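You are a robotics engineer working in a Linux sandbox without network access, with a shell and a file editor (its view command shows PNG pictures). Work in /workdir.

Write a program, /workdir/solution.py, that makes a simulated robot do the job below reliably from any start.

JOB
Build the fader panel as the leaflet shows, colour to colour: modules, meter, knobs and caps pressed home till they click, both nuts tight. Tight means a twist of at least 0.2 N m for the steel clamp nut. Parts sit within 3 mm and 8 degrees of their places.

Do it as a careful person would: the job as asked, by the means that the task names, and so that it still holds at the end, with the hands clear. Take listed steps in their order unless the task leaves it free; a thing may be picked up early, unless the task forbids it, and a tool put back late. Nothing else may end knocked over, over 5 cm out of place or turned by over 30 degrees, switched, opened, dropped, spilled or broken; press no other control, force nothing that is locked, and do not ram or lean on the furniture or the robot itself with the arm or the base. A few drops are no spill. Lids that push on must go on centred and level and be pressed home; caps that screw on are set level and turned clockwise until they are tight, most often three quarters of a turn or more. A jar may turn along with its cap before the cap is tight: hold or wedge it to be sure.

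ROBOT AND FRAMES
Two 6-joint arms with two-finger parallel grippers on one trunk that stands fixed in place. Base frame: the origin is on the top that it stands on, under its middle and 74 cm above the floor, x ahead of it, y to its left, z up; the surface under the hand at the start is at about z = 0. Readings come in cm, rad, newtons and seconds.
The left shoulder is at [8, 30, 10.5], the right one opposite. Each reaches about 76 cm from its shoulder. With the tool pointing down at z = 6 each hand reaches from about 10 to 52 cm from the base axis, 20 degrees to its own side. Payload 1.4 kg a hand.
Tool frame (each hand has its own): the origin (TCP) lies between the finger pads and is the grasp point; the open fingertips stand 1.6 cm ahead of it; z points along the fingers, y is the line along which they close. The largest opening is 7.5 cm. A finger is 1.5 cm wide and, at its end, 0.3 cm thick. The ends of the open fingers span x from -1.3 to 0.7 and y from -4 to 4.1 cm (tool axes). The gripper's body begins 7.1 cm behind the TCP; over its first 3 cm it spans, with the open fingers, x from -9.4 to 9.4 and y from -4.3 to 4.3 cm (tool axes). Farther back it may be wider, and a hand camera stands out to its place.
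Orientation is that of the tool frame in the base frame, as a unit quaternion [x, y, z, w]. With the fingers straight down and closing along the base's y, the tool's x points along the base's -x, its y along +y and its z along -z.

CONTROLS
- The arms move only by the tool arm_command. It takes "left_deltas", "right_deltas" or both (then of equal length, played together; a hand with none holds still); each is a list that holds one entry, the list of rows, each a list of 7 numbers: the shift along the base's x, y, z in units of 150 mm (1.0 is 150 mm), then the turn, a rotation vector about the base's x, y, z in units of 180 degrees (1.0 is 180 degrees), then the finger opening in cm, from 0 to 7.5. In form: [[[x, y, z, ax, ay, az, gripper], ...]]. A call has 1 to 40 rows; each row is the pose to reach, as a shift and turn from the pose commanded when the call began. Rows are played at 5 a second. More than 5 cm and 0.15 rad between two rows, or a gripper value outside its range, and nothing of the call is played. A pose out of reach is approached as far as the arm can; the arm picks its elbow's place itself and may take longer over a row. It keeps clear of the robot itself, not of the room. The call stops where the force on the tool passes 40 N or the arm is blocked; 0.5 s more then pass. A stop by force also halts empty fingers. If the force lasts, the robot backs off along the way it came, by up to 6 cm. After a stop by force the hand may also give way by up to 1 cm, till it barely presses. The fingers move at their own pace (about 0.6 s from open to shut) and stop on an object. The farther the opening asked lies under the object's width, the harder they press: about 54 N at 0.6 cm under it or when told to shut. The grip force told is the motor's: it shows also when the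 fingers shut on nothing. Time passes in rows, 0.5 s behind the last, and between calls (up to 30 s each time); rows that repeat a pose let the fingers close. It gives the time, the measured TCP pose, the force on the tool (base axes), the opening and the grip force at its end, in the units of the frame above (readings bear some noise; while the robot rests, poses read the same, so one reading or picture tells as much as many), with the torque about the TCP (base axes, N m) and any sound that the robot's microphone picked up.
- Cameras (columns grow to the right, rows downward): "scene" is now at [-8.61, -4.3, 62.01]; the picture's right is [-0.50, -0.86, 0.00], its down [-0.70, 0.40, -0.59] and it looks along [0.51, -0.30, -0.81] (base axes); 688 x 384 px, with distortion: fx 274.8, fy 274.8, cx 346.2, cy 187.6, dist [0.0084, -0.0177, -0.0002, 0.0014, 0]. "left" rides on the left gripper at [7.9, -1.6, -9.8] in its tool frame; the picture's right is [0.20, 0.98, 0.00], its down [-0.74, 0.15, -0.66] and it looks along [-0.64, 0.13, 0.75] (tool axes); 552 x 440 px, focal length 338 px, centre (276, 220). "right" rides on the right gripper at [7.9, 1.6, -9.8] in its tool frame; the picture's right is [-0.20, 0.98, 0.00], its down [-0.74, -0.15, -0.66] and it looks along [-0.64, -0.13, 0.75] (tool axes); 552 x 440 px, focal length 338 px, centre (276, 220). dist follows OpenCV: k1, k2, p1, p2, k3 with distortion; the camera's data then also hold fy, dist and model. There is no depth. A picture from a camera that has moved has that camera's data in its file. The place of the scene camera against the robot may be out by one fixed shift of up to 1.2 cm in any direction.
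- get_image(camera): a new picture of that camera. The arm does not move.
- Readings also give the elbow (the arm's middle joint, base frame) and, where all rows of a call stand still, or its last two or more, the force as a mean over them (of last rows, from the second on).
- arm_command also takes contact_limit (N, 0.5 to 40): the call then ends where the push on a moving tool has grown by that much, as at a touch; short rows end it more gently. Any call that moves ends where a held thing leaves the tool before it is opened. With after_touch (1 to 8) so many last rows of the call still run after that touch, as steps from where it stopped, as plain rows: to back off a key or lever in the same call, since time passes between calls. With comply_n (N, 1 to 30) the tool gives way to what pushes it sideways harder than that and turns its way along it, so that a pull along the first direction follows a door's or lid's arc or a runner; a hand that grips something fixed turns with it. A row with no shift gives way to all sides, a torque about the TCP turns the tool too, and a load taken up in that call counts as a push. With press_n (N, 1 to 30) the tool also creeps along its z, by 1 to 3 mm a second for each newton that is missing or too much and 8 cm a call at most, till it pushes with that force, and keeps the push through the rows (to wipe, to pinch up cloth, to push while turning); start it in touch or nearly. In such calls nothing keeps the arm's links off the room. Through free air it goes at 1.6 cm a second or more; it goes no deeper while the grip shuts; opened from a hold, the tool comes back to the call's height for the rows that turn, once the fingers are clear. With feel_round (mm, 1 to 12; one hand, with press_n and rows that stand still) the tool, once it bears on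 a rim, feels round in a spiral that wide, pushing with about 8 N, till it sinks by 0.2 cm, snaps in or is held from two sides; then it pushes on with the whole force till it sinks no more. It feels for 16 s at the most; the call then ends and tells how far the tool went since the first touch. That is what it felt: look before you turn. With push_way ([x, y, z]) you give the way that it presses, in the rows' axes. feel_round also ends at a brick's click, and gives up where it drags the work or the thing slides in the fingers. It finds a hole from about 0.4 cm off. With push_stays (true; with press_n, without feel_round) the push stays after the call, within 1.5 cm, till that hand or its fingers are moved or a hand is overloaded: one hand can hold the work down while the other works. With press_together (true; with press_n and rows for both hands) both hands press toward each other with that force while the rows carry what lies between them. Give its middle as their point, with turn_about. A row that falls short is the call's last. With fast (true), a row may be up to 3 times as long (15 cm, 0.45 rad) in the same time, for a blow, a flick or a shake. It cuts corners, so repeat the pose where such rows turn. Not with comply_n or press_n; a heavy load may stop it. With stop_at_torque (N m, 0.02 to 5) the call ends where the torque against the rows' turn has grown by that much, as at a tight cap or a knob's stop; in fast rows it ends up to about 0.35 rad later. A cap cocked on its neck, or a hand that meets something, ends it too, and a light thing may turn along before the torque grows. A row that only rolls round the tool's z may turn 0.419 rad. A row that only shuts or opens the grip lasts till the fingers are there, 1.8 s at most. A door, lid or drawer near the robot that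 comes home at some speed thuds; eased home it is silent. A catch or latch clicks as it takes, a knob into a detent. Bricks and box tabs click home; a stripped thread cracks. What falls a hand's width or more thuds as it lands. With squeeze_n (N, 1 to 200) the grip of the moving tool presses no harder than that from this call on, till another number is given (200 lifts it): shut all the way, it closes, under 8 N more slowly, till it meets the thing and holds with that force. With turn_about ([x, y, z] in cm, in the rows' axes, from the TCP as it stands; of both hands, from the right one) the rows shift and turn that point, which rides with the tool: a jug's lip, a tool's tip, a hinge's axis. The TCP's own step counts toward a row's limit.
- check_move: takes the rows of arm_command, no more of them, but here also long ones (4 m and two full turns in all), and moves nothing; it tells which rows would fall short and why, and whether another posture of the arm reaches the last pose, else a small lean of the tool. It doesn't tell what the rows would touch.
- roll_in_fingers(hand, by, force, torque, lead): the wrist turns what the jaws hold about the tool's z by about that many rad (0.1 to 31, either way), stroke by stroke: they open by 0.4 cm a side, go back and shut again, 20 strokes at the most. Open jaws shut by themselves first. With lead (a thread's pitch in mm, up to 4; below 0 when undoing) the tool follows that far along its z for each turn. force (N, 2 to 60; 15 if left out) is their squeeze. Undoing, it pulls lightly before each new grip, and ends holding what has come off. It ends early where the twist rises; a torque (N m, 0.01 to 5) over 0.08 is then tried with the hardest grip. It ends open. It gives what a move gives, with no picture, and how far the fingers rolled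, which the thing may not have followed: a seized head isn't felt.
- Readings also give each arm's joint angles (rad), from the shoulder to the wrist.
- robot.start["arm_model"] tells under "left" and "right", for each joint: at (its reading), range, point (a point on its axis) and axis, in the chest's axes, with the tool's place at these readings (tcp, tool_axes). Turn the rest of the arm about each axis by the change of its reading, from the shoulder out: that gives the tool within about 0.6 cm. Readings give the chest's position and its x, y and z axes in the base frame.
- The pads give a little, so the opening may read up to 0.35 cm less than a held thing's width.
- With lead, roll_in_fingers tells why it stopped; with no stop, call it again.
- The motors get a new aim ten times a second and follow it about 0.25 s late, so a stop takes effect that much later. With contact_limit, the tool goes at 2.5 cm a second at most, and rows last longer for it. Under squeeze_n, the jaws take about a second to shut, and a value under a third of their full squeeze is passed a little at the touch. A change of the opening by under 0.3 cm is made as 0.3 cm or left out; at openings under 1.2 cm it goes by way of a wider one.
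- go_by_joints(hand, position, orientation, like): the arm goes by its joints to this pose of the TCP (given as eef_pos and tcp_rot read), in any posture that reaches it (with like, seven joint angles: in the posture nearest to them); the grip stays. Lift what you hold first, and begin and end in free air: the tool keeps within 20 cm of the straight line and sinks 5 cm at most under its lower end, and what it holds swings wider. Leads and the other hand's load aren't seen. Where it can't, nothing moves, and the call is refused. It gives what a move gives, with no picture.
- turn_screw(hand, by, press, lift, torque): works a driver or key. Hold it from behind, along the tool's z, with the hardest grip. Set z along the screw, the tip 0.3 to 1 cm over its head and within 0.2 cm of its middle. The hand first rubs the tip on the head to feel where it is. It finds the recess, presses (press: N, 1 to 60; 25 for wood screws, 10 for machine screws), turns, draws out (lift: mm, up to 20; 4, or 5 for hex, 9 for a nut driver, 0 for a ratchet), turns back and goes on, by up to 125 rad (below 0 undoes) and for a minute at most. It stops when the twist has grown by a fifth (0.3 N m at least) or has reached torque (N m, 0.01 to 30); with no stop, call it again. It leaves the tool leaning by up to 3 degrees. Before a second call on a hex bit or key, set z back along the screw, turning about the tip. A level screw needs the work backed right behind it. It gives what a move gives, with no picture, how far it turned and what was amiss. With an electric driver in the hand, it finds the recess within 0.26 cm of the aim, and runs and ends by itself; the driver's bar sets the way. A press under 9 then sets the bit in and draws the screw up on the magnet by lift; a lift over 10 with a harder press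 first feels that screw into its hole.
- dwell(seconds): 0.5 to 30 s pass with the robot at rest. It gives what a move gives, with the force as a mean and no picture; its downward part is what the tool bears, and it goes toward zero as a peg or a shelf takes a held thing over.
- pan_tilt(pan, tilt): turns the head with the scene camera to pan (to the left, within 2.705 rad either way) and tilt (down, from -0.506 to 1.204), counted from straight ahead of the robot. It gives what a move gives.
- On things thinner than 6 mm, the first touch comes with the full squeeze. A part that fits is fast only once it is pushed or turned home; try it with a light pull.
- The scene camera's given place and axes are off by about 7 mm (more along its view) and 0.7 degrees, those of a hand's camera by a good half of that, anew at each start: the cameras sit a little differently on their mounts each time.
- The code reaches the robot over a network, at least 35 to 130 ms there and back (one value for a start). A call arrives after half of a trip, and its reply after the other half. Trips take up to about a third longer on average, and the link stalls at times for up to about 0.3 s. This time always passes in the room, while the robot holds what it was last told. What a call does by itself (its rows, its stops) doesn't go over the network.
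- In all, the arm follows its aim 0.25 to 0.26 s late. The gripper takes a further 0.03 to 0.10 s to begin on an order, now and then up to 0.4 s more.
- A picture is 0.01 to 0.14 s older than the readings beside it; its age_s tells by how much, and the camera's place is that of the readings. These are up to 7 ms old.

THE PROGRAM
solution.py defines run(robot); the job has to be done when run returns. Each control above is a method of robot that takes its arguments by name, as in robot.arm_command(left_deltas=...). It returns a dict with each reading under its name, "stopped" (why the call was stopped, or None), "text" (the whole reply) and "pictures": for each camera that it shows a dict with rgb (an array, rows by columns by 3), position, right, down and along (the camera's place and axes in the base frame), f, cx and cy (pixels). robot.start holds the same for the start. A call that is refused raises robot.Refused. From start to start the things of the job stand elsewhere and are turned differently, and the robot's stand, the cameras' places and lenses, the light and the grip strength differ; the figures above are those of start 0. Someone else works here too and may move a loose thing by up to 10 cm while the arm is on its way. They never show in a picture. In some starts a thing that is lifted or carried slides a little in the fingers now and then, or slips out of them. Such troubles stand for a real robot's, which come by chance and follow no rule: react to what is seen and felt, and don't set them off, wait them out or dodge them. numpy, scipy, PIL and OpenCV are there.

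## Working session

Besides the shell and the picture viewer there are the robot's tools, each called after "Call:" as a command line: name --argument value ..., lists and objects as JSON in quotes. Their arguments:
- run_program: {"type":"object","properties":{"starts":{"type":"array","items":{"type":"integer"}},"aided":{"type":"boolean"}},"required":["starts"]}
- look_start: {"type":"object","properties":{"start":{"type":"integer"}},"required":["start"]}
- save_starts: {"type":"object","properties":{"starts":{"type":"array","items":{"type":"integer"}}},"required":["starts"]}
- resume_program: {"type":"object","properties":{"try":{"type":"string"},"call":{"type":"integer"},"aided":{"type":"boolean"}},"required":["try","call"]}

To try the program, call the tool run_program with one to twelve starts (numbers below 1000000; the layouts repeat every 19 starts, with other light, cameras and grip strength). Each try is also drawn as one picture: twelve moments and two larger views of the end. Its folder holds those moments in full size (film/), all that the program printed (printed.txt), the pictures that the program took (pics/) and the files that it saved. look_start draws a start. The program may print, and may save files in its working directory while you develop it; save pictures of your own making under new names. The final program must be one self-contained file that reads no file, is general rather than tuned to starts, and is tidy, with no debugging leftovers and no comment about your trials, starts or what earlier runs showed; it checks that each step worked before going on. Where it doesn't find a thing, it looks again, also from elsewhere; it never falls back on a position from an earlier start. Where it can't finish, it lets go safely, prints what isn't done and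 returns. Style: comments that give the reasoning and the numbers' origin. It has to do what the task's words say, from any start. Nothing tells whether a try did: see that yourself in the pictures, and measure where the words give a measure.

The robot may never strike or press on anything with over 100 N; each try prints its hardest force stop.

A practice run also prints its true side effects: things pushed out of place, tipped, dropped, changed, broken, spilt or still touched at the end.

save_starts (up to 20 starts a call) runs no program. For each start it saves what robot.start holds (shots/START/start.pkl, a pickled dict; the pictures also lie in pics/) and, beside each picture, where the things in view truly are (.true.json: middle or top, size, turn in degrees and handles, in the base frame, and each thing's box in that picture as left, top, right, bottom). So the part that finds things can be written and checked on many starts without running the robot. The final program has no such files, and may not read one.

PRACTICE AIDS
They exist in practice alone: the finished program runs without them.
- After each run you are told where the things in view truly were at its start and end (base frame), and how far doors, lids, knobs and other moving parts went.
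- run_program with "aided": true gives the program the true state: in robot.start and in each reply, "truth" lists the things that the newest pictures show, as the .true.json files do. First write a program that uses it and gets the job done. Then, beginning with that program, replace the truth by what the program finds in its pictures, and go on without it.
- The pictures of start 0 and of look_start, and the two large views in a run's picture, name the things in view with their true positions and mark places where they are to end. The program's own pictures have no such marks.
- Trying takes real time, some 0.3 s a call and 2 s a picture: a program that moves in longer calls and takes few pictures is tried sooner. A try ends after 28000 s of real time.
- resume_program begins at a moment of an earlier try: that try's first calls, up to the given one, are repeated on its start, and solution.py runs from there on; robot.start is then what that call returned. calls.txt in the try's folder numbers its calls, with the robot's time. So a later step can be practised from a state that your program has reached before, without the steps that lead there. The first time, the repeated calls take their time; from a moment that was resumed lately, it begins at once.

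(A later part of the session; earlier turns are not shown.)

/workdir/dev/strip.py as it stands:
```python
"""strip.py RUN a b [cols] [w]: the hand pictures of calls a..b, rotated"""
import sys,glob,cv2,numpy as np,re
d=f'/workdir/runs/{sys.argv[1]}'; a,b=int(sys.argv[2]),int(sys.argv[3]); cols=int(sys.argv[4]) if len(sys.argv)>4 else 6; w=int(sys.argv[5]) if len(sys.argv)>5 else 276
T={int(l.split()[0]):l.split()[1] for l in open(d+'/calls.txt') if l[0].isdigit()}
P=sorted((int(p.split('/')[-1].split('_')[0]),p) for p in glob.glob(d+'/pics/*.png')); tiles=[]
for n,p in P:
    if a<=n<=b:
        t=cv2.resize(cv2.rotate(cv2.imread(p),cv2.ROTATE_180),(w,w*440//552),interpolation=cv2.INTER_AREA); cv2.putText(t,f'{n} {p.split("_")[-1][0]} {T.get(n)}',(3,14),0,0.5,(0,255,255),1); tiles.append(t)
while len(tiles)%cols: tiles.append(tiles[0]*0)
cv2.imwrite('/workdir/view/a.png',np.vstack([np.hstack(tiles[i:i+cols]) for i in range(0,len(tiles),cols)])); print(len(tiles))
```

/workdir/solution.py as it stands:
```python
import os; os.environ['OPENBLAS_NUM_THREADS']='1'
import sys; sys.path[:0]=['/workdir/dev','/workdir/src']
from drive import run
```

```bash
cd /workdir; cp dev/built_047.py solution.py
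grep -n -E "=====|survey|plan nut|inspect|sweep|TROUBLE" runs/049_start65/dev.txt | cut -c1-900 | head -60; cat dev/nutdata.py
```

```text
38:100 200s survey [('clamp bar', [46.9, -2.9, 2.2], 0.02), ('green module', [29.9, 14.1, 3.1], 0.2), ('blue module', [29.9, 22.1, 3.1], 0.25), ('yellow module', [29.8, -34.0, 3.1], 0.13), ('meter', [45.8, -24.8, 2.7], 0.13), ('red module', [29.8, -26.0, 3.1], 0.15), ('green fader cap', [37.3, -44.2, 1.6], 0.05), ('yellow keycap', [40.7, -45.0, 1.5], 0.06), ('yellow fader cap', [32.4, -39.4, 1.6], 0.06), ('green keycap', [16.2, 14.1, 0.5], 0.07), ('blue fader cap', [48.1, -44.0, 1.6], 0.07), ('red keycap', [38.9, 40.3, 0.5], 0.08), ('yellow knob', [40.5, 35.6, 0.8], 0.1), ('red fader cap', [3.1, 11.9, 0.6], 0.11), ('blue knob', [14.3, -39.6, 0.8], 0.12), ('green knob', [47.2, 30.3, 1.8], 0.13), ('blue keycap', [33.3, 29.8, 1.5], 0.21), ('red knob', [15.1, -42.0, 0.8], 0.24)]
39:100 200s ===== red module cpu 14
85:167 257s ===== yellow module cpu 17
107:199 293s ===== blue module cpu 18
133:242 340s ===== green module cpu 20
166:298 395s ===== None meter cpu 23
197:351 473s ===== None clamp bar cpu 28
216:384 509s ===== None nut cpu 30
217:384 509s  plan nut [ 49.19 -33.91   1.71] 5 0.28 False ('right', True, 0.7, 12, 4.12)
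219:387 516s  plan nut [ 49.14 -33.76   1.67] 0 0.22 True ('right', True, 0.5, 6, 4.12)
224:394 528s TROUBLE the nut has left the fingers
225:394 528s  inspect [ 46.37 -22.24   1.  ]
227:398 533s  plan nut [ 47.72 -22.25   1.65] 180 0.26 False ('right', False, 21.6, 36, 4.12)
229:401 542s  plan nut [ 47.6  -22.12   1.69] 0 0.04 True ('right', True, 0.6, 6, 4.12)
231:404 548s  plan nut [ 47.85 -22.37   1.65] 180 0.26 False ('right', False, 21.6, 36, 4.12)
233:408 562s  plan nut [ 47.83 -22.11   1.65] 180 0.26 True ('right', False, 21.6, 36, 4.12)
235:411 572s  plan nut [ 47.88 -22.15   1.75] 0 0.03 True ('right', True, 0.5, 6, 4.12)
237:414 578s  plan nut [ 47.84 -22.13   1.65] 180 0.26 False ('right', False, 21.6, 36, 4.12)
239:417 590s  plan nut [ 47.76 -22.22   1.65] 180 0.22 False ('right', False, 21.8, 36, 4.12)
241:420 603s  plan nut [ 47.81 -22.28   1.74] 180 0.16 False ('right', False, 21.8, 36, 4.12)
248:436 633s  plan nut [25.47 13.78  1.65] 0 0.26 False ('left', True, 0.0, 0, 4.12)
250:441 648s  plan nut [25.59 13.81  1.65] 0 0.26 False ('left', True, 0.0, 0, 4.12)
252:444 658s  plan nut [25.56 13.77  1.65] 0 0.21 True ('left', True, 0.0, 0, 4.12)
254:447 664s  plan nut [25.56 13.83  1.69] 0 0.2 True ('left', True, 0.0, 0, 4.12)
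273:482 700s ===== screw cpu 56
345:635 898s ===== None nut cpu 61
346:635 898s  inspect [46.23  0.32  1.65]
348:639 905s  inspect [46.96 35.38  0.65]
350:642 912s  inspect [ 52.4  -26.87   1.5 ]
352:647 926s  inspect [ 52.4  -26.87   1.5 ]
354:650 933s  inspect [45.76 35.31  1.5 ]
356:655 945s  plan nut [46.93 35.14  0.89] 23 0.27 False ('left', False, 6.2, 24, 3.2199999999999998)
358:658 956s  plan nut [46.81 35.11  0.89] 23 0.31 False ('left', False, 6.1, 24, 3.2199999999999998)
360:661 968s  plan nut [47.15 35.07  0.89] 23 0.32 True ('left', False, 5.6, 24, 3.62)
362:664 980s  plan nut [46.96 35.01  0.89] 23 0.33 True ('left', False, 5.3, 24, 3.62)
369:681 1009s  plan nut [12.24  7.25  0.71] 5 0.26 False ('right', True, 0.2, 6, 4.12)
371:686 1025s  plan nut [12.24  7.25  0.71] 5 0.26 False ('right', True, 0.1, 6, 4.12)
373:690 1037s  plan nut [12.35  7.13  0.71] 5 0.26 True ('right', True, 0.4, 4, 4.12)
375:693 1044s  plan nut [12.28  7.19  0.71] 5 0.26 True ('right', True, 0.3, 4, 4.12)
390:716 1070s ===== screw cpu 90
556:990 1416s ===== red knob cpu 98
594:1060 1577s ===== yellow knob cpu 140
615:1093 1618s ===== blue knob cpu 142
638:1128 1661s ===== green knob cpu 144
658:1159 1700s ===== red fader cap cpu 146
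679:1193 1744s ===== yellow fader cap cpu 149
706:1229 1787s ===== blue fader cap cpu 151
707:1229 1787s  inspect [33.53 29.67  1.7 ]
709:1234 1799s  inspect [ 48.45 -43.57   1.79]
729:1265 1842s ===== green fader cap cpu 154
752:1295 1877s ===== red keycap cpu 156
770:1323 1917s ===== yellow keycap cpu 157
789:1351 1956s ===== blue keycap cpu 159
810:1384 1998s ===== green keycap cpu 161
import sys; sys.path[:0]=['/workdir/dev','/workdir/src']
from v import *
def nut_at(mid,tilt,yaw):
    R=rotation(yaw*DEG*EZ)@rotation(tilt*DEG*EY); return pose(np.array(mid)-R@NUT.middle,R)
# run, first, last call, rough middle
SETS={'rim_board':('041_start24',524,818,(40.15,-37.75,2.27)),
      'corner':('042_start19',0,1430,(48.2,22.75,0.95)),
      'rim_corner':('042_start19',1440,1980,(48.35,22.85,1.27)),
      'rim_board2':('042_start19',1995,2500,(20.97,2.09,2.27)),
      'lean23':('042_start35',0,450,(51.15,-43.35,0.9)),
      'lean48':('042_start35',460,822,(51.05,-43.2,1.1)),
      'over':('040_start24',455,505,(55.5,-34.6,0.65)),
      'up19':('042_start19',0,1031,(41.4,-40.3,1.65)),
      'up35':('042_start35',0,346,(32.7,22.6,1.65))}
@functools.lru_cache(None)
def LK(run): return looks(run)
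def views(name,far=45):
    run,a,b,mid=SETS[name]; mid=np.array(mid); out=[]
    for n,l in sorted(LK(run).items()):
        d=np.linalg.norm(mid-l['camera'][:3,3])
        if not a<=n<=b or d>far or l['load']: continue
        p=picture(run,n,l); B=Bench(l['console'],(-30,25))
        if not B.clear_view(p,mid+0.8*EZ+1.0*B.AROUND): continue
        p.n,p.d,p.l=n,d,l; out.append(p)
    return out
def bench_of(p):
    l=p.l; B=Bench(l['console'],(-30,25))
    for k,c,T,seated,d in l['things']:
        if k=='nut' and not seated: continue
        t=Thing(KINDS[k],c,T); t.seated=seated; B.things.append(t)
    B.rebuild(); B.balance(p); return B
```

```bash
cd /workdir; sed -n 216,275p runs/049_start65/dev.txt | cut -c1-220; cat dev/t_crop.py; python dev/strip.py 049_start65 384 448 6 276
```

```text
384 509s ===== None nut cpu 30
384 509s  plan nut [ 49.19 -33.91   1.71] 5 0.28 False ('right', True, 0.7, 12, 4.12)
387 516s    look right free 0.0 0
387 516s  plan nut [ 49.14 -33.76   1.67] 0 0.22 True ('right', True, 0.5, 6, 4.12)
389 519s  at pick [ 0.07 -0.06  0.06] [0.   0.09 1.57]
390 520s  gripped 2.43 2.52
393 523s    look right free 0.0 0 load 0.83 [-0.05  0.01  1.1 ] [-0.12 -0.6  -0.01]
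394 528s    ! arm_command stopped in row 16 (right hand): the held thing left the tool; the commanded pose is now the measured one []
394 528s TROUBLE the nut has left the fingers
394 528s  inspect [ 46.37 -22.24   1.  ]
398 533s    look right free 0.95 18
398 533s  plan nut [ 47.72 -22.25   1.65] 180 0.26 False ('right', False, 21.6, 36, 4.12)
401 542s    look right free 0.0 0
401 542s  plan nut [ 47.6  -22.12   1.69] 0 0.04 True ('right', True, 0.6, 6, 4.12)
404 548s    look right free 0.62 59
404 548s  plan nut [ 47.85 -22.37   1.65] 180 0.26 False ('right', False, 21.6, 36, 4.12)
408 562s    look right 0.8 81 1.8 [-0.06  0.05  0.05] [0.01 0.06 0.06]
408 562s  plan nut [ 47.83 -22.11   1.65] 180 0.26 True ('right', False, 21.6, 36, 4.12)
411 572s    look right 0.6 94 2.4 [-0.01  0.1   0.09] [ 0.14 -0.    0.03]
411 572s  plan nut [ 47.88 -22.15   1.75] 0 0.03 True ('right', True, 0.5, 6, 4.12)
414 578s    look right free 0.85 52
414 578s  plan nut [ 47.84 -22.13   1.65] 180 0.26 False ('right', False, 21.6, 36, 4.12)
417 590s    look right free 0.94 27
417 590s  plan nut [ 47.76 -22.22   1.65] 180 0.22 False ('right', False, 21.8, 36, 4.12)
420 603s    look right free 0.95 52
420 603s  plan nut [ 47.81 -22.28   1.74] 180 0.16 False ('right', False, 21.8, 36, 4.12)
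424 614s  at pick [ 0.01 -0.02  0.1 ] [ 0.07 -0.18  1.64]
425 615s  gripped 2.3 2.52
428 618s    look right 0.75 86 1.9 [-0.01  0.09  0.05] [0.1  0.03 0.03] load 0.72 [-0.17  0.03  1.22] [0.16 1.19 0.12]
431 628s    look right 0.77 233 1.5 [-0.03 -0.05 -0.  ] [-0.08 -0.01  0.06] load 0.82 [-0.21  0.04  1.33] [0.23 2.31 0.17]
431 628s  lay down at [27.4  14.6   2.32] 109 17.2
436 633s    look right 0.72 219 1.1 [ 0.   -0.03  0.01] [-0.02 -0.03  0.03]
436 633s  plan nut [25.47 13.78  1.65] 0 0.26 False ('left', True, 0.0, 0, 4.12)
441 648s    look left free 0.79 41
441 648s  plan nut [25.59 13.81  1.65] 0 0.26 False ('left', True, 0.0, 0, 4.12)
444 658s    look left 0.75 127 1.6 [ 0.06 -0.05  0.04] [-0.11 -0.13  0.  ]
444 658s  plan nut [25.56 13.77  1.65] 0 0.21 True ('left', True, 0.0, 0, 4.12)
447 664s    look left 0.85 343 3.6 [0.03 0.12 0.01] [ 0.13 -0.17  0.02]
447 664s  plan nut [25.56 13.83  1.69] 0 0.2 True ('left', True, 0.0, 0, 4.12)
449 667s  at pick [-0.02  0.07  0.09] [-0.15  0.35  1.29]
450 668s  gripped 2.34 2.52
454 672s    look left 0.8 279 1.2 [0.04 0.   0.02] [-0.04 -0.1   0.04] load 0.82 [0.   0.01 1.  ] [ 0.31 -0.43  0.01]
457 681s    look left 0.56 125 1.2 [ 0.02 -0.05  0.02] [-0.06 -0.07 -0.04] load 0.93 [-0.03  0.02  1.05] [ 0.23 -0.69  0.01]
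457 681s   aim 1.6 1.42 [ 0.11 -0.03] [ 1.08  1.23 -0.06]
462 684s    look left 0.6 121 1.9 [ 0.05 -0.07  0.03] [-0.1  -0.12 -0.03] load 0.9 [-0.01  0.01  1.03] [ 0.25 -0.44  0.01]
462 684s   aim 2.9 0.7 [ 0.18 -0.09] [ 0.49  0.74 -0.13]
467 688s    look left 0.58 121 2.3 [ 0.07 -0.08  0.05] [-0.12 -0.15 -0.03] load 0.83 [0.01 0.02 1.15] [ 0.14 -2.89  0.02]
467 688s   aim 3.5 0.51 [ 0.22 -0.1 ] [ 1.73 -1.86 -0.26]
472 692s    look left 0.59 118 2.5 [ 0.08 -0.09  0.05] [-0.14 -0.17 -0.01] load 0.89 [0.01 0.01 1.14] [ 0.04 -2.75  0.01]
472 692s   aim 0.5 0.52 [0.01 0.03] [ 1.92 -1.3  -0.93]
474 693s    look left 0.61 115 0.5 [ 0.07 -0.09  0.08] [-0.17  0.09 -0.12] load 0.88 [0.01 0.01 1.15] [ 0.09 -2.85  0.01]
474 693s  ## dip nut [ 0.02  0.02 -0.42] -0.42 [ 2.19 -0.68 -1.05] [-1.5  0.9  0.1] 0.0
477 695s    look left 0.68 114 1.2 [ 0.05 -0.15  0.29] [-0.58 -0.26 -0.21] load 0.83 [-0.01  0.01  1.15] [-0.01 -2.88  0.  ]
477 695s  ## slid nut [ 0.02 -0.09  0.22] 0.22 [-0.24 -0.69 -0.6 ] [ 1.  -1.3  6.4]
482 700s    look left free 0.4 136
482 700s  confirm nut 0.61 77 [-0.08  0.07 -0.07] [-0.27 -0.3   0.1 ]
482 700s  ring left 12 0
482 700s ===== screw cpu 56
487 709s    look left 0.54 349 1.3 [ 0.   -0.06 -0.01] [-0.05 -0.04 -0.05]
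487 709s   nut 0.83 0.72 0.66 [ 0.2  -0.    0.49]
"""t_crop.py RUN x,y,z from to [maxdist half(cm) count] : crops round a point"""
import sys; sys.path[:0]=['/workdir/dev','/workdir/src']
from v import *
def crops(run,pt,a,b,far=24,half=2.6,px=240):
    L=looks(run); ims=[]; lab=[]
    for n in sorted(L):
        if not a<=n<=b: continue
        l=L[n]; d=np.linalg.norm(pt-l['camera'][:3,3])
        if d>far: continue
        p=picture(run,n,l); u,v=p.pixel(pt); h=int(338/d*half)
        if not p.inside(np.array([u,v])) or not p.shows(pt[None])[0]: continue
        im=cv2.copyMakeBorder(p.rgb[...,::-1],h,h,h,h,0)[int(v):int(v)+2*h,int(u):int(u)+2*h]
        im=np.clip((im/max(120,np.percentile(im,99)))**.7*255,0,255).astype(np.uint8)
        ims.append(cv2.resize(cv2.rotate(im,cv2.ROTATE_180),(px,px),interpolation=cv2.INTER_CUBIC)); lab.append(f'{n} d{d:.0f}')
    return ims,lab
if __name__=='__main__':
    A=sys.argv; ims,lab=crops(A[1],np.array([float(v) for v in A[2].split(',')]),int(A[3]),int(A[4]),*(float(v) for v in A[5:7]))
    k=int(A[7]) if len(A)>7 else 21; print(len(ims),lab[:k]); mont(ims[:k],'/workdir/view/a.png',7,1,lab)
18
```

View /workdir/view/a.png

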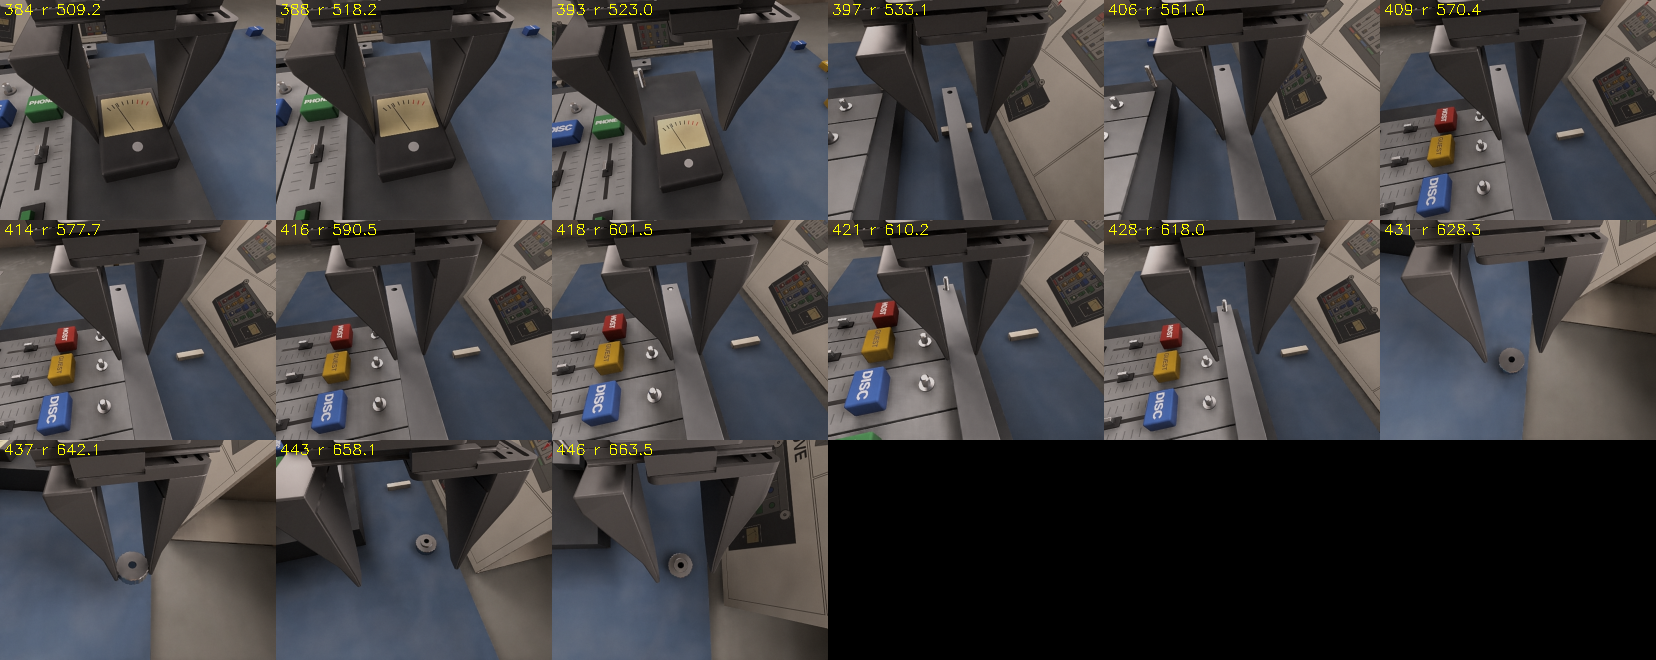

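```bash
cd /workdir; cat src/d_arm.py | sed -n 1,260p; cat dev/v.py
```

```text
from c_models import *
from base import say  # DEV

# ---------------------------------------------------------------------------
# An arm: where it truly is, and how to get it to a pose in spite of friction.
# ---------------------------------------------------------------------------

OPEN = 7.5
TIP = 1.48  # the fingertips' place along the tool's z, from touching the console


class Chain:
    """The arm's joints, from robot.start["arm_model"]."""

    MOVING = [0, 1, 3, 4, 5, 6]  # the third of the seven readings is a dummy

    def __init__(self, start, hand):
        model = start["arm_model"][hand]
        chest = pose(start["chest position"], np.array(start["chest axes"]).T)
        self.at, self.range = (np.array(model[k])[self.MOVING] for k in ("at", "range"))
        self.points = apply(chest, np.array(model["point"])[self.MOVING])
        self.axes = unit(np.array(model["axis"])[self.MOVING] @ chest[:3, :3].T)
        axes = Rotation.from_matrix(np.array(model["tool_axes"]).T).as_matrix()
        self.tool = chest @ pose(model["tcp"], axes)
        # With these readings the upper arm stands upright and the rest points along +x.
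        self.square = np.array([0, 0, np.pi / 2, 0, np.pi / 2, 0])
        tool, axes, points = self.frames(self.square)
        self.sign = np.sign([axes[0, 2], axes[1, 1], axes[2, 1], axes[3, 1], axes[4, 2], axes[5, 0]])
        self.foot = points[0]
        wrist = np.array([points[4, 0], points[0, 1], points[5, 2]])
        self.wrist_in_tool = apply(inverse(tool), wrist)
        self.tool_axes = tool[:3, :3]
        # The arm's plane as complex numbers: outward + 1j * upward.
        plane = [complex(p[0] - self.foot[0], p[2]) for p in (*points[1:4], wrist)]
        self.shoulder, self.links = plane[0], np.diff(plane)

    def frames(self, q):
        """The tool's pose, and each joint's axis and a point on it; q may be an array of readings."""
        R, t = np.eye(3), np.zeros(3)
        axes, points = np.empty((2, 6, *np.shape(q)[:-1], 3))
        for j, angle in enumerate((np.asarray(q) - self.at).T):
            axes[j], points[j] = R @ self.axes[j], R @ self.points[j] + t
            R = R @ rotation(np.multiply.outer(angle, self.axes[j]))
            t = points[j] - R @ self.points[j]
        return pose(t, R) @ self.tool, axes, points

    def forward(self, q):
        return self.frames(q)[0]

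    def jacobian(self, q, point=None):
        """Shift of a point (the TCP if none is given) and turn, per rad of each joint."""
        T, axes, points = self.frames(q)
        return np.r_[np.cross(axes, (T[:3, 3] if point is None else point) - points).T, axes.T]

    def solve(self, T):
        """Joint angles (elbow up) for a tool pose or an array of them; NaN where the arm is too short."""
        x, y, z = np.moveaxis(T[..., :3, :3] @ self.wrist_in_tool + T[..., :3, 3] - self.foot * (1, 1, 0), -1, 0)
        heading = np.arctan2(y, x)
        R = np.moveaxis(T[..., :3, :3] @ self.tool_axes.T, (-2, -1), (0, 1))
        out = np.cos(heading) * R[0] + np.sin(heading) * R[1]
        across = np.cos(heading) * R[1] - np.sin(heading) * R[0]
        pitch = np.arctan2(-R[2, 0], out[0])
        swing = np.arcsin(np.clip(across[0], -1, 1))
        roll = np.arctan2(-across[2], across[1])
        upper, fore, hand = self.links
        span = np.hypot(x, y) + 1j * z - self.shoulder - hand * np.exp(-1j * pitch)
        bend = (abs(span) ** 2 - abs(upper) ** 2 - abs(fore) ** 2) / (2 * abs(upper) * abs(fore))
        elbow = np.arccos(np.clip(bend, -1, 1)) + np.angle(fore / upper)
        lift = np.angle((upper + fore * np.exp(-1j * elbow)) / span)
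        angles = np.stack([heading, lift, elbow, wrap(pitch - lift - elbow), swing, roll], axis=-1)
        return np.where(np.abs(bend)[..., None] < 1, self.square + self.sign * angles, np.nan)

    def leeway(self, q):
        """How near (rad) the joints come to their ends; below 0 where they can't get there."""
        return np.nan_to_num(np.minimum(q - self.range[:, 0], self.range[:, 1] - q).min(axis=-1), nan=-1)

    def overbend(self, q):
        """How far (rad) the wrist may fall short of these readings. With the elbow nearly straight,
        a centimetre of error in the arm's place brings it to its stop up to 0.2 rad early."""
        return np.maximum(q[..., 3] - self.range[3, 1] + 0.3 * np.maximum(1.25 - q[..., 2], 0), 0)

    def within(self, q, margin):
        return np.clip(q, self.range[:, 0] + margin, self.range[:, 1] - margin)

    def weight_torque(self, q):
        """Rough torque (N m) of the arm's own weight on each joint; it only scales the sag."""
        T, axes, p = self.frames(q)
        centres = np.array([(p[1] + p[2]) / 2, (p[2] + p[3]) / 2, p[3], p[4], apply(T, -11 * EZ)])
        weights = np.triu(np.tile([13.7, 9.8, 4.4, 3.9, 8.8], (6, 1)), -1)
        levers = weights @ centres - weights.sum(1)[:, None] * p
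        return (axes[:, 1] * levers[:, 0] - axes[:, 0] * levers[:, 1]) / 100


class Calibration:
    """What lies between the joint readings and the true poses of tool and camera.

    A state is (readings, the side of its backlash that each joint is on).
    """

    ZERO, FOOT, SAG, LASH, MOUNT = (slice(k, k + 6) for k in range(0, 30, 6))
    # Usual values and their spread. The task gives 2 to 6 degrees for the tool and about
    # 4 mm for the camera; sag (rad per N m) and backlash are from pictures of the console.
    USUAL = np.r_[np.zeros(12), np.array([0, 0, 0, 0.4, 0.7, 0]) * DEG,
                  np.array([0.15, 0.04, 0.02, 0.05, 0.08, 0.09]) * DEG, np.zeros(6)]
    SPREAD = np.r_[np.array([1.5, 1.5, 1.5, 2.5, 2.5, 2.5]) * DEG, 1.3, 1.3, 0.6, np.array([0.25, 0.25, 0.8]) * DEG,
                   np.array([0.001, 0.05, 0.08, 0.3, 0.3, 0.1]) * DEG, np.full(6, 0.05 * DEG),
                   np.full(3, 0.3), np.full(3, 0.3 * DEG)]
    # The right camera in its tool frame; the left one is its mirror image.
    RIGHT_MOUNT = small_pose(np.array([7.87, 1.623, -9.853, -0.5154, -0.6319, 1.6895]))

    def __init__(self, chain, hand):
        self.chain = chain
        self.design = self.RIGHT_MOUNT
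        if hand == "left":
            self.design = np.diag([1, -1, 1, 1]) @ self.design @ np.diag([-1, 1, 1, 1])
        self.value, self.covariance = self.USUAL.copy(), np.diag(self.SPREAD ** 2)
        self.sightings = []
        self.drift = np.eye(4)  # what the last picture showed beyond the model; it holds only near there

    @property
    def mount(self):
        return self.design @ small_pose(self.value[self.MOUNT])

    def slack(self, q, side):
        """True joint angles less their readings."""
        v = self.value
        return v[self.ZERO] + v[self.SAG] * self.chain.weight_torque(q) - v[self.LASH] * side

    @property
    def base(self):
        return self.drift @ small_pose(self.value[self.FOOT])

    def tool(self, q, side=0.0):
        return self.base @ self.chain.forward(q + self.slack(q, side))

    def rough_readings(self, poses):
        """The joint readings for many poses at once, the sag left out."""
        return self.chain.solve(inverse(self.base) @ poses) - self.value[self.ZERO]

    def readings(self, T):
        """The joint readings with which the tool truly is at T, or None."""
        q = self.rough_readings(T)
        return None if np.isnan(q[0]) else q - self.value[self.SAG] * self.chain.weight_torque(q)

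    def expect(self, state, place):
        """A thing's pose in the camera, its change with each parameter, and its scatter.

        A state of None stands for a thing that is at that place in the tool's frame.
        """
        if state is None:
            J = np.c_[np.zeros((6, 24)), -np.eye(6)]
            return inverse(self.mount) @ place, J, spread(inverse(self.mount), 0.06, 0.25 * DEG)
        q, side = state
        back = inverse(self.tool(q, side) @ self.mount)
        joints = -adjoint(back @ self.base) @ self.chain.jacobian(q + self.slack(q, side), np.zeros(3))
        J = np.c_[joints, -adjoint(back), joints * self.chain.weight_torque(q), -joints * side, -np.eye(6)]
        # The readings come in steps of 0.1 degrees.
        scatter = joints @ joints.T * (0.06 * DEG) ** 2 + spread(np.eye(4), 0.02, 0.03 * DEG)
        return back @ place, J, scatter

    def prior(self, state, place):
        T, J, scatter = self.expect(state, place)
        return T, J @ self.covariance @ J.T + scatter

    def learn(self, state, place, fit):
        """Adds a sighting of a thing whose place is known, and solves for all of them anew."""
        self.sightings.append((state, place, fit.T, np.linalg.inv(fit.information + 1e-3 * np.eye(6))))
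        del self.sightings[12:-40]
        for _ in range(3 if len(self.sightings) < 8 else 1):
            H, g = np.diag(self.SPREAD ** -2), (self.USUAL - self.value) / self.SPREAD ** 2
            for state, place, seen, blur in self.sightings:
                T, J, scatter = self.expect(state, place)
                miss, W = six_of(seen @ inverse(T)), np.linalg.inv(scatter + blur)
                if seen is not fit.T:
                    W = W / max(1.0, miss @ W @ miss / 20)
                H, g = H + J.T @ W @ J, g + J.T @ W @ miss
            self.covariance = np.linalg.inv(H)
            self.value = self.value + self.covariance @ g


class Arm:
    """Drives one arm by its joints.

    A joint follows its command (aim) only when that leads it by more than its friction
    allows, so every move is commanded that much farther. The lead that each joint needs,
    backwards and forwards, is learnt from where the moves end.
    """

    DRAG = np.array([0.007, 0.016, 0.012, 0.009, 0.012, 0.009])  # rad, from step responses
    STIFFNESS = np.array([80, 85, 75, 7, 7, 7.0])  # N m per rad, from pressing on the console
    SLIP = 0.0025  # rad: scatter of the place where a joint sticks again
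    STEP = np.array([4.6, 0.14])  # a row may go 5 cm and 0.15 rad
    SUBSETS = np.array(list(itertools.product((0, 1), repeat=6)), bool)[1:]

    def __init__(self, robot, hand):
        self.robot, self.hand = robot, hand
        self.chain = Chain(robot.start, hand)
        self.model = Calibration(self.chain, hand)
        self.q, self.side = self.joints_in(robot.start), np.zeros(6)
        self.aim, self.aim_known = self.q.copy(), False
        self.leads = np.array([-self.DRAG, self.DRAG])
        self.grip, self.parked, self.load = OPEN, False, None
        self.clicks = 0
        self.read(robot.start)

    def joints_in(self, reply):
        return np.array(reply[self.hand + "_joint angles"])[Chain.MOVING]

    @property
    def lash(self):
        return np.maximum(self.model.value[Calibration.LASH], 2e-4)

    @property
    def state(self):
        return self.q.copy(), self.side.copy()

    @property
    def here(self):
        """The joint readings that stand for the present pose, backlash taken out."""
        return self.q - self.lash * self.side

    @property
    def tool(self):
        return self.model.tool(self.q, self.side)

    def moved_to(self, q):
        self.side = np.clip(self.side + (q - self.q) / self.lash, -1, 1)
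        self.q = q

    def read(self, reply):
        self.reply = reply
        self.moved_to(self.joints_in(reply))
        self.opening = reply[self.hand + "_opening"]
        self.force = np.array(reply.get(self.hand + "_mean force", reply[self.hand + "_wrist_force"]))  # DEV
        self.clicks += any(word in str(reply.get("heard")) for word in ("snap", "click"))
        return reply

    def relax(self):
        """Takes all push off the joints. It commands them outright, while rows only tell changes."""
        aim = self.chain.within(self.q + self.leads.mean(axis=0), 0.01)
        T = self.chain.forward(aim)
        try:
            self.read(self.robot.go_by_joints(hand=self.hand, position=T[:3, 3].tolist(),
                                              orientation=Rotation.from_matrix(T[:3, :3]).as_quat().tolist(),
                                              like=np.insert(aim, 2, 0.0).tolist()))
            self.aim, self.aim_known = aim, not self.reply["stopped"]
        except self.robot.Refused:
            # So near its own body, the arm has to leave by rows from the command that it has.
            pass

    def rows(self, aims):
        origin = self.chain.forward(self.aim)
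        return {self.hand + "_deltas": [[np.r_[gap(origin, self.chain.forward(aim)) / np.repeat([15, np.pi], 3),
                                               self.grip].tolist() for aim in aims]]}

    def spaced(self, last, path, rows=1.0):
        """The path with points put in between, so that no step is longer than that many rows may be."""
        steps = []
        for q in path:
            n, size = 0, 1.0
"""v.py RUN n1,n2,.. [half scale cols] [o]  -> view/a.png ; crops round the TCP, turned upright; o = overlay"""
import sys,glob,json,pickle; sys.path[:0]=['/workdir/dev','/workdir/src']
from j_job import *
from mont import mont
from tools import draw
KINDS={k.name:k for k in (MODULE,METER,BAR,NUT,KNOB,FADER,KEY)}
def looks(run):
    out={}
    with open(f'/workdir/runs/{run}/looks.pkl','rb') as f:
        while True:
            try: l=pickle.load(f); out[l['n']]=l
            except EOFError: return out
@functools.lru_cache(None)
def files(run):
    ns=[int(l.split()[0]) for l in open(f'/workdir/runs/{run}/calls.txt') if 'get_image' in l]
    fs=sorted((f for f in glob.glob(f'/workdir/runs/{run}/pics/*.png') if '/000_' not in f),key=lambda f:int(f.split('/')[-1].split('_')[0]))
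    return dict(zip(ns[::-1],fs[::-1]))
def picture(run,n,l=None):
    f=files(run)[n]; d=json.load(open(f[:-4]+'.json')); d['rgb']=cv2.imread(f)[...,::-1]
    p=Picture(d,f[:-4].split('_')[-1])
    if l: p.camera=l['camera']; p.blockers=[s.moved(inverse(l['mount'])) for s in gripper_solids(l['opening'])]
    return p
if __name__=='__main__':
    run=sys.argv[1]; ns=[int(v) for v in sys.argv[2].split(',')]; h,s,cols=(int(sys.argv[3]),float(sys.argv[4]),int(sys.argv[5])) if len(sys.argv)>5 else (0,1,3)
    ov=sys.argv[-1]=='o'; L=looks(run); ims=[]
    for n in ns:
        l=L.get(n); p=picture(run,n,l); im=p.rgb[...,::-1]; im=np.clip((im/max(120,np.percentile(im,99)))**.7*255,0,255).astype(np.uint8)
        im=cv2.resize(im,None,fx=s,fy=s,interpolation=cv2.INTER_CUBIC)
        if ov and l:
            if l['load']: draw(p,KINDS[l['load'][0]].shapes[l['load'][1]],inverse(l['mount'])@l['load'][2],im,s=s)
            for k,c,T,seated,d in l['things']:
                if not seated: draw(p,KINDS[k].shapes[c],inverse(p.camera)@T,im,s=s,col=(255,0,255))
        if h: H=int(h*s); u,v=int(276*s),int(200*s); im=im[v-H:v+H,u-H:u+H]
        ims.append(cv2.rotate(im,cv2.ROTATE_180) if p.name!='scene' else im)
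    mont(ims,'/workdir/view/a.png',cols,1,ns)
```

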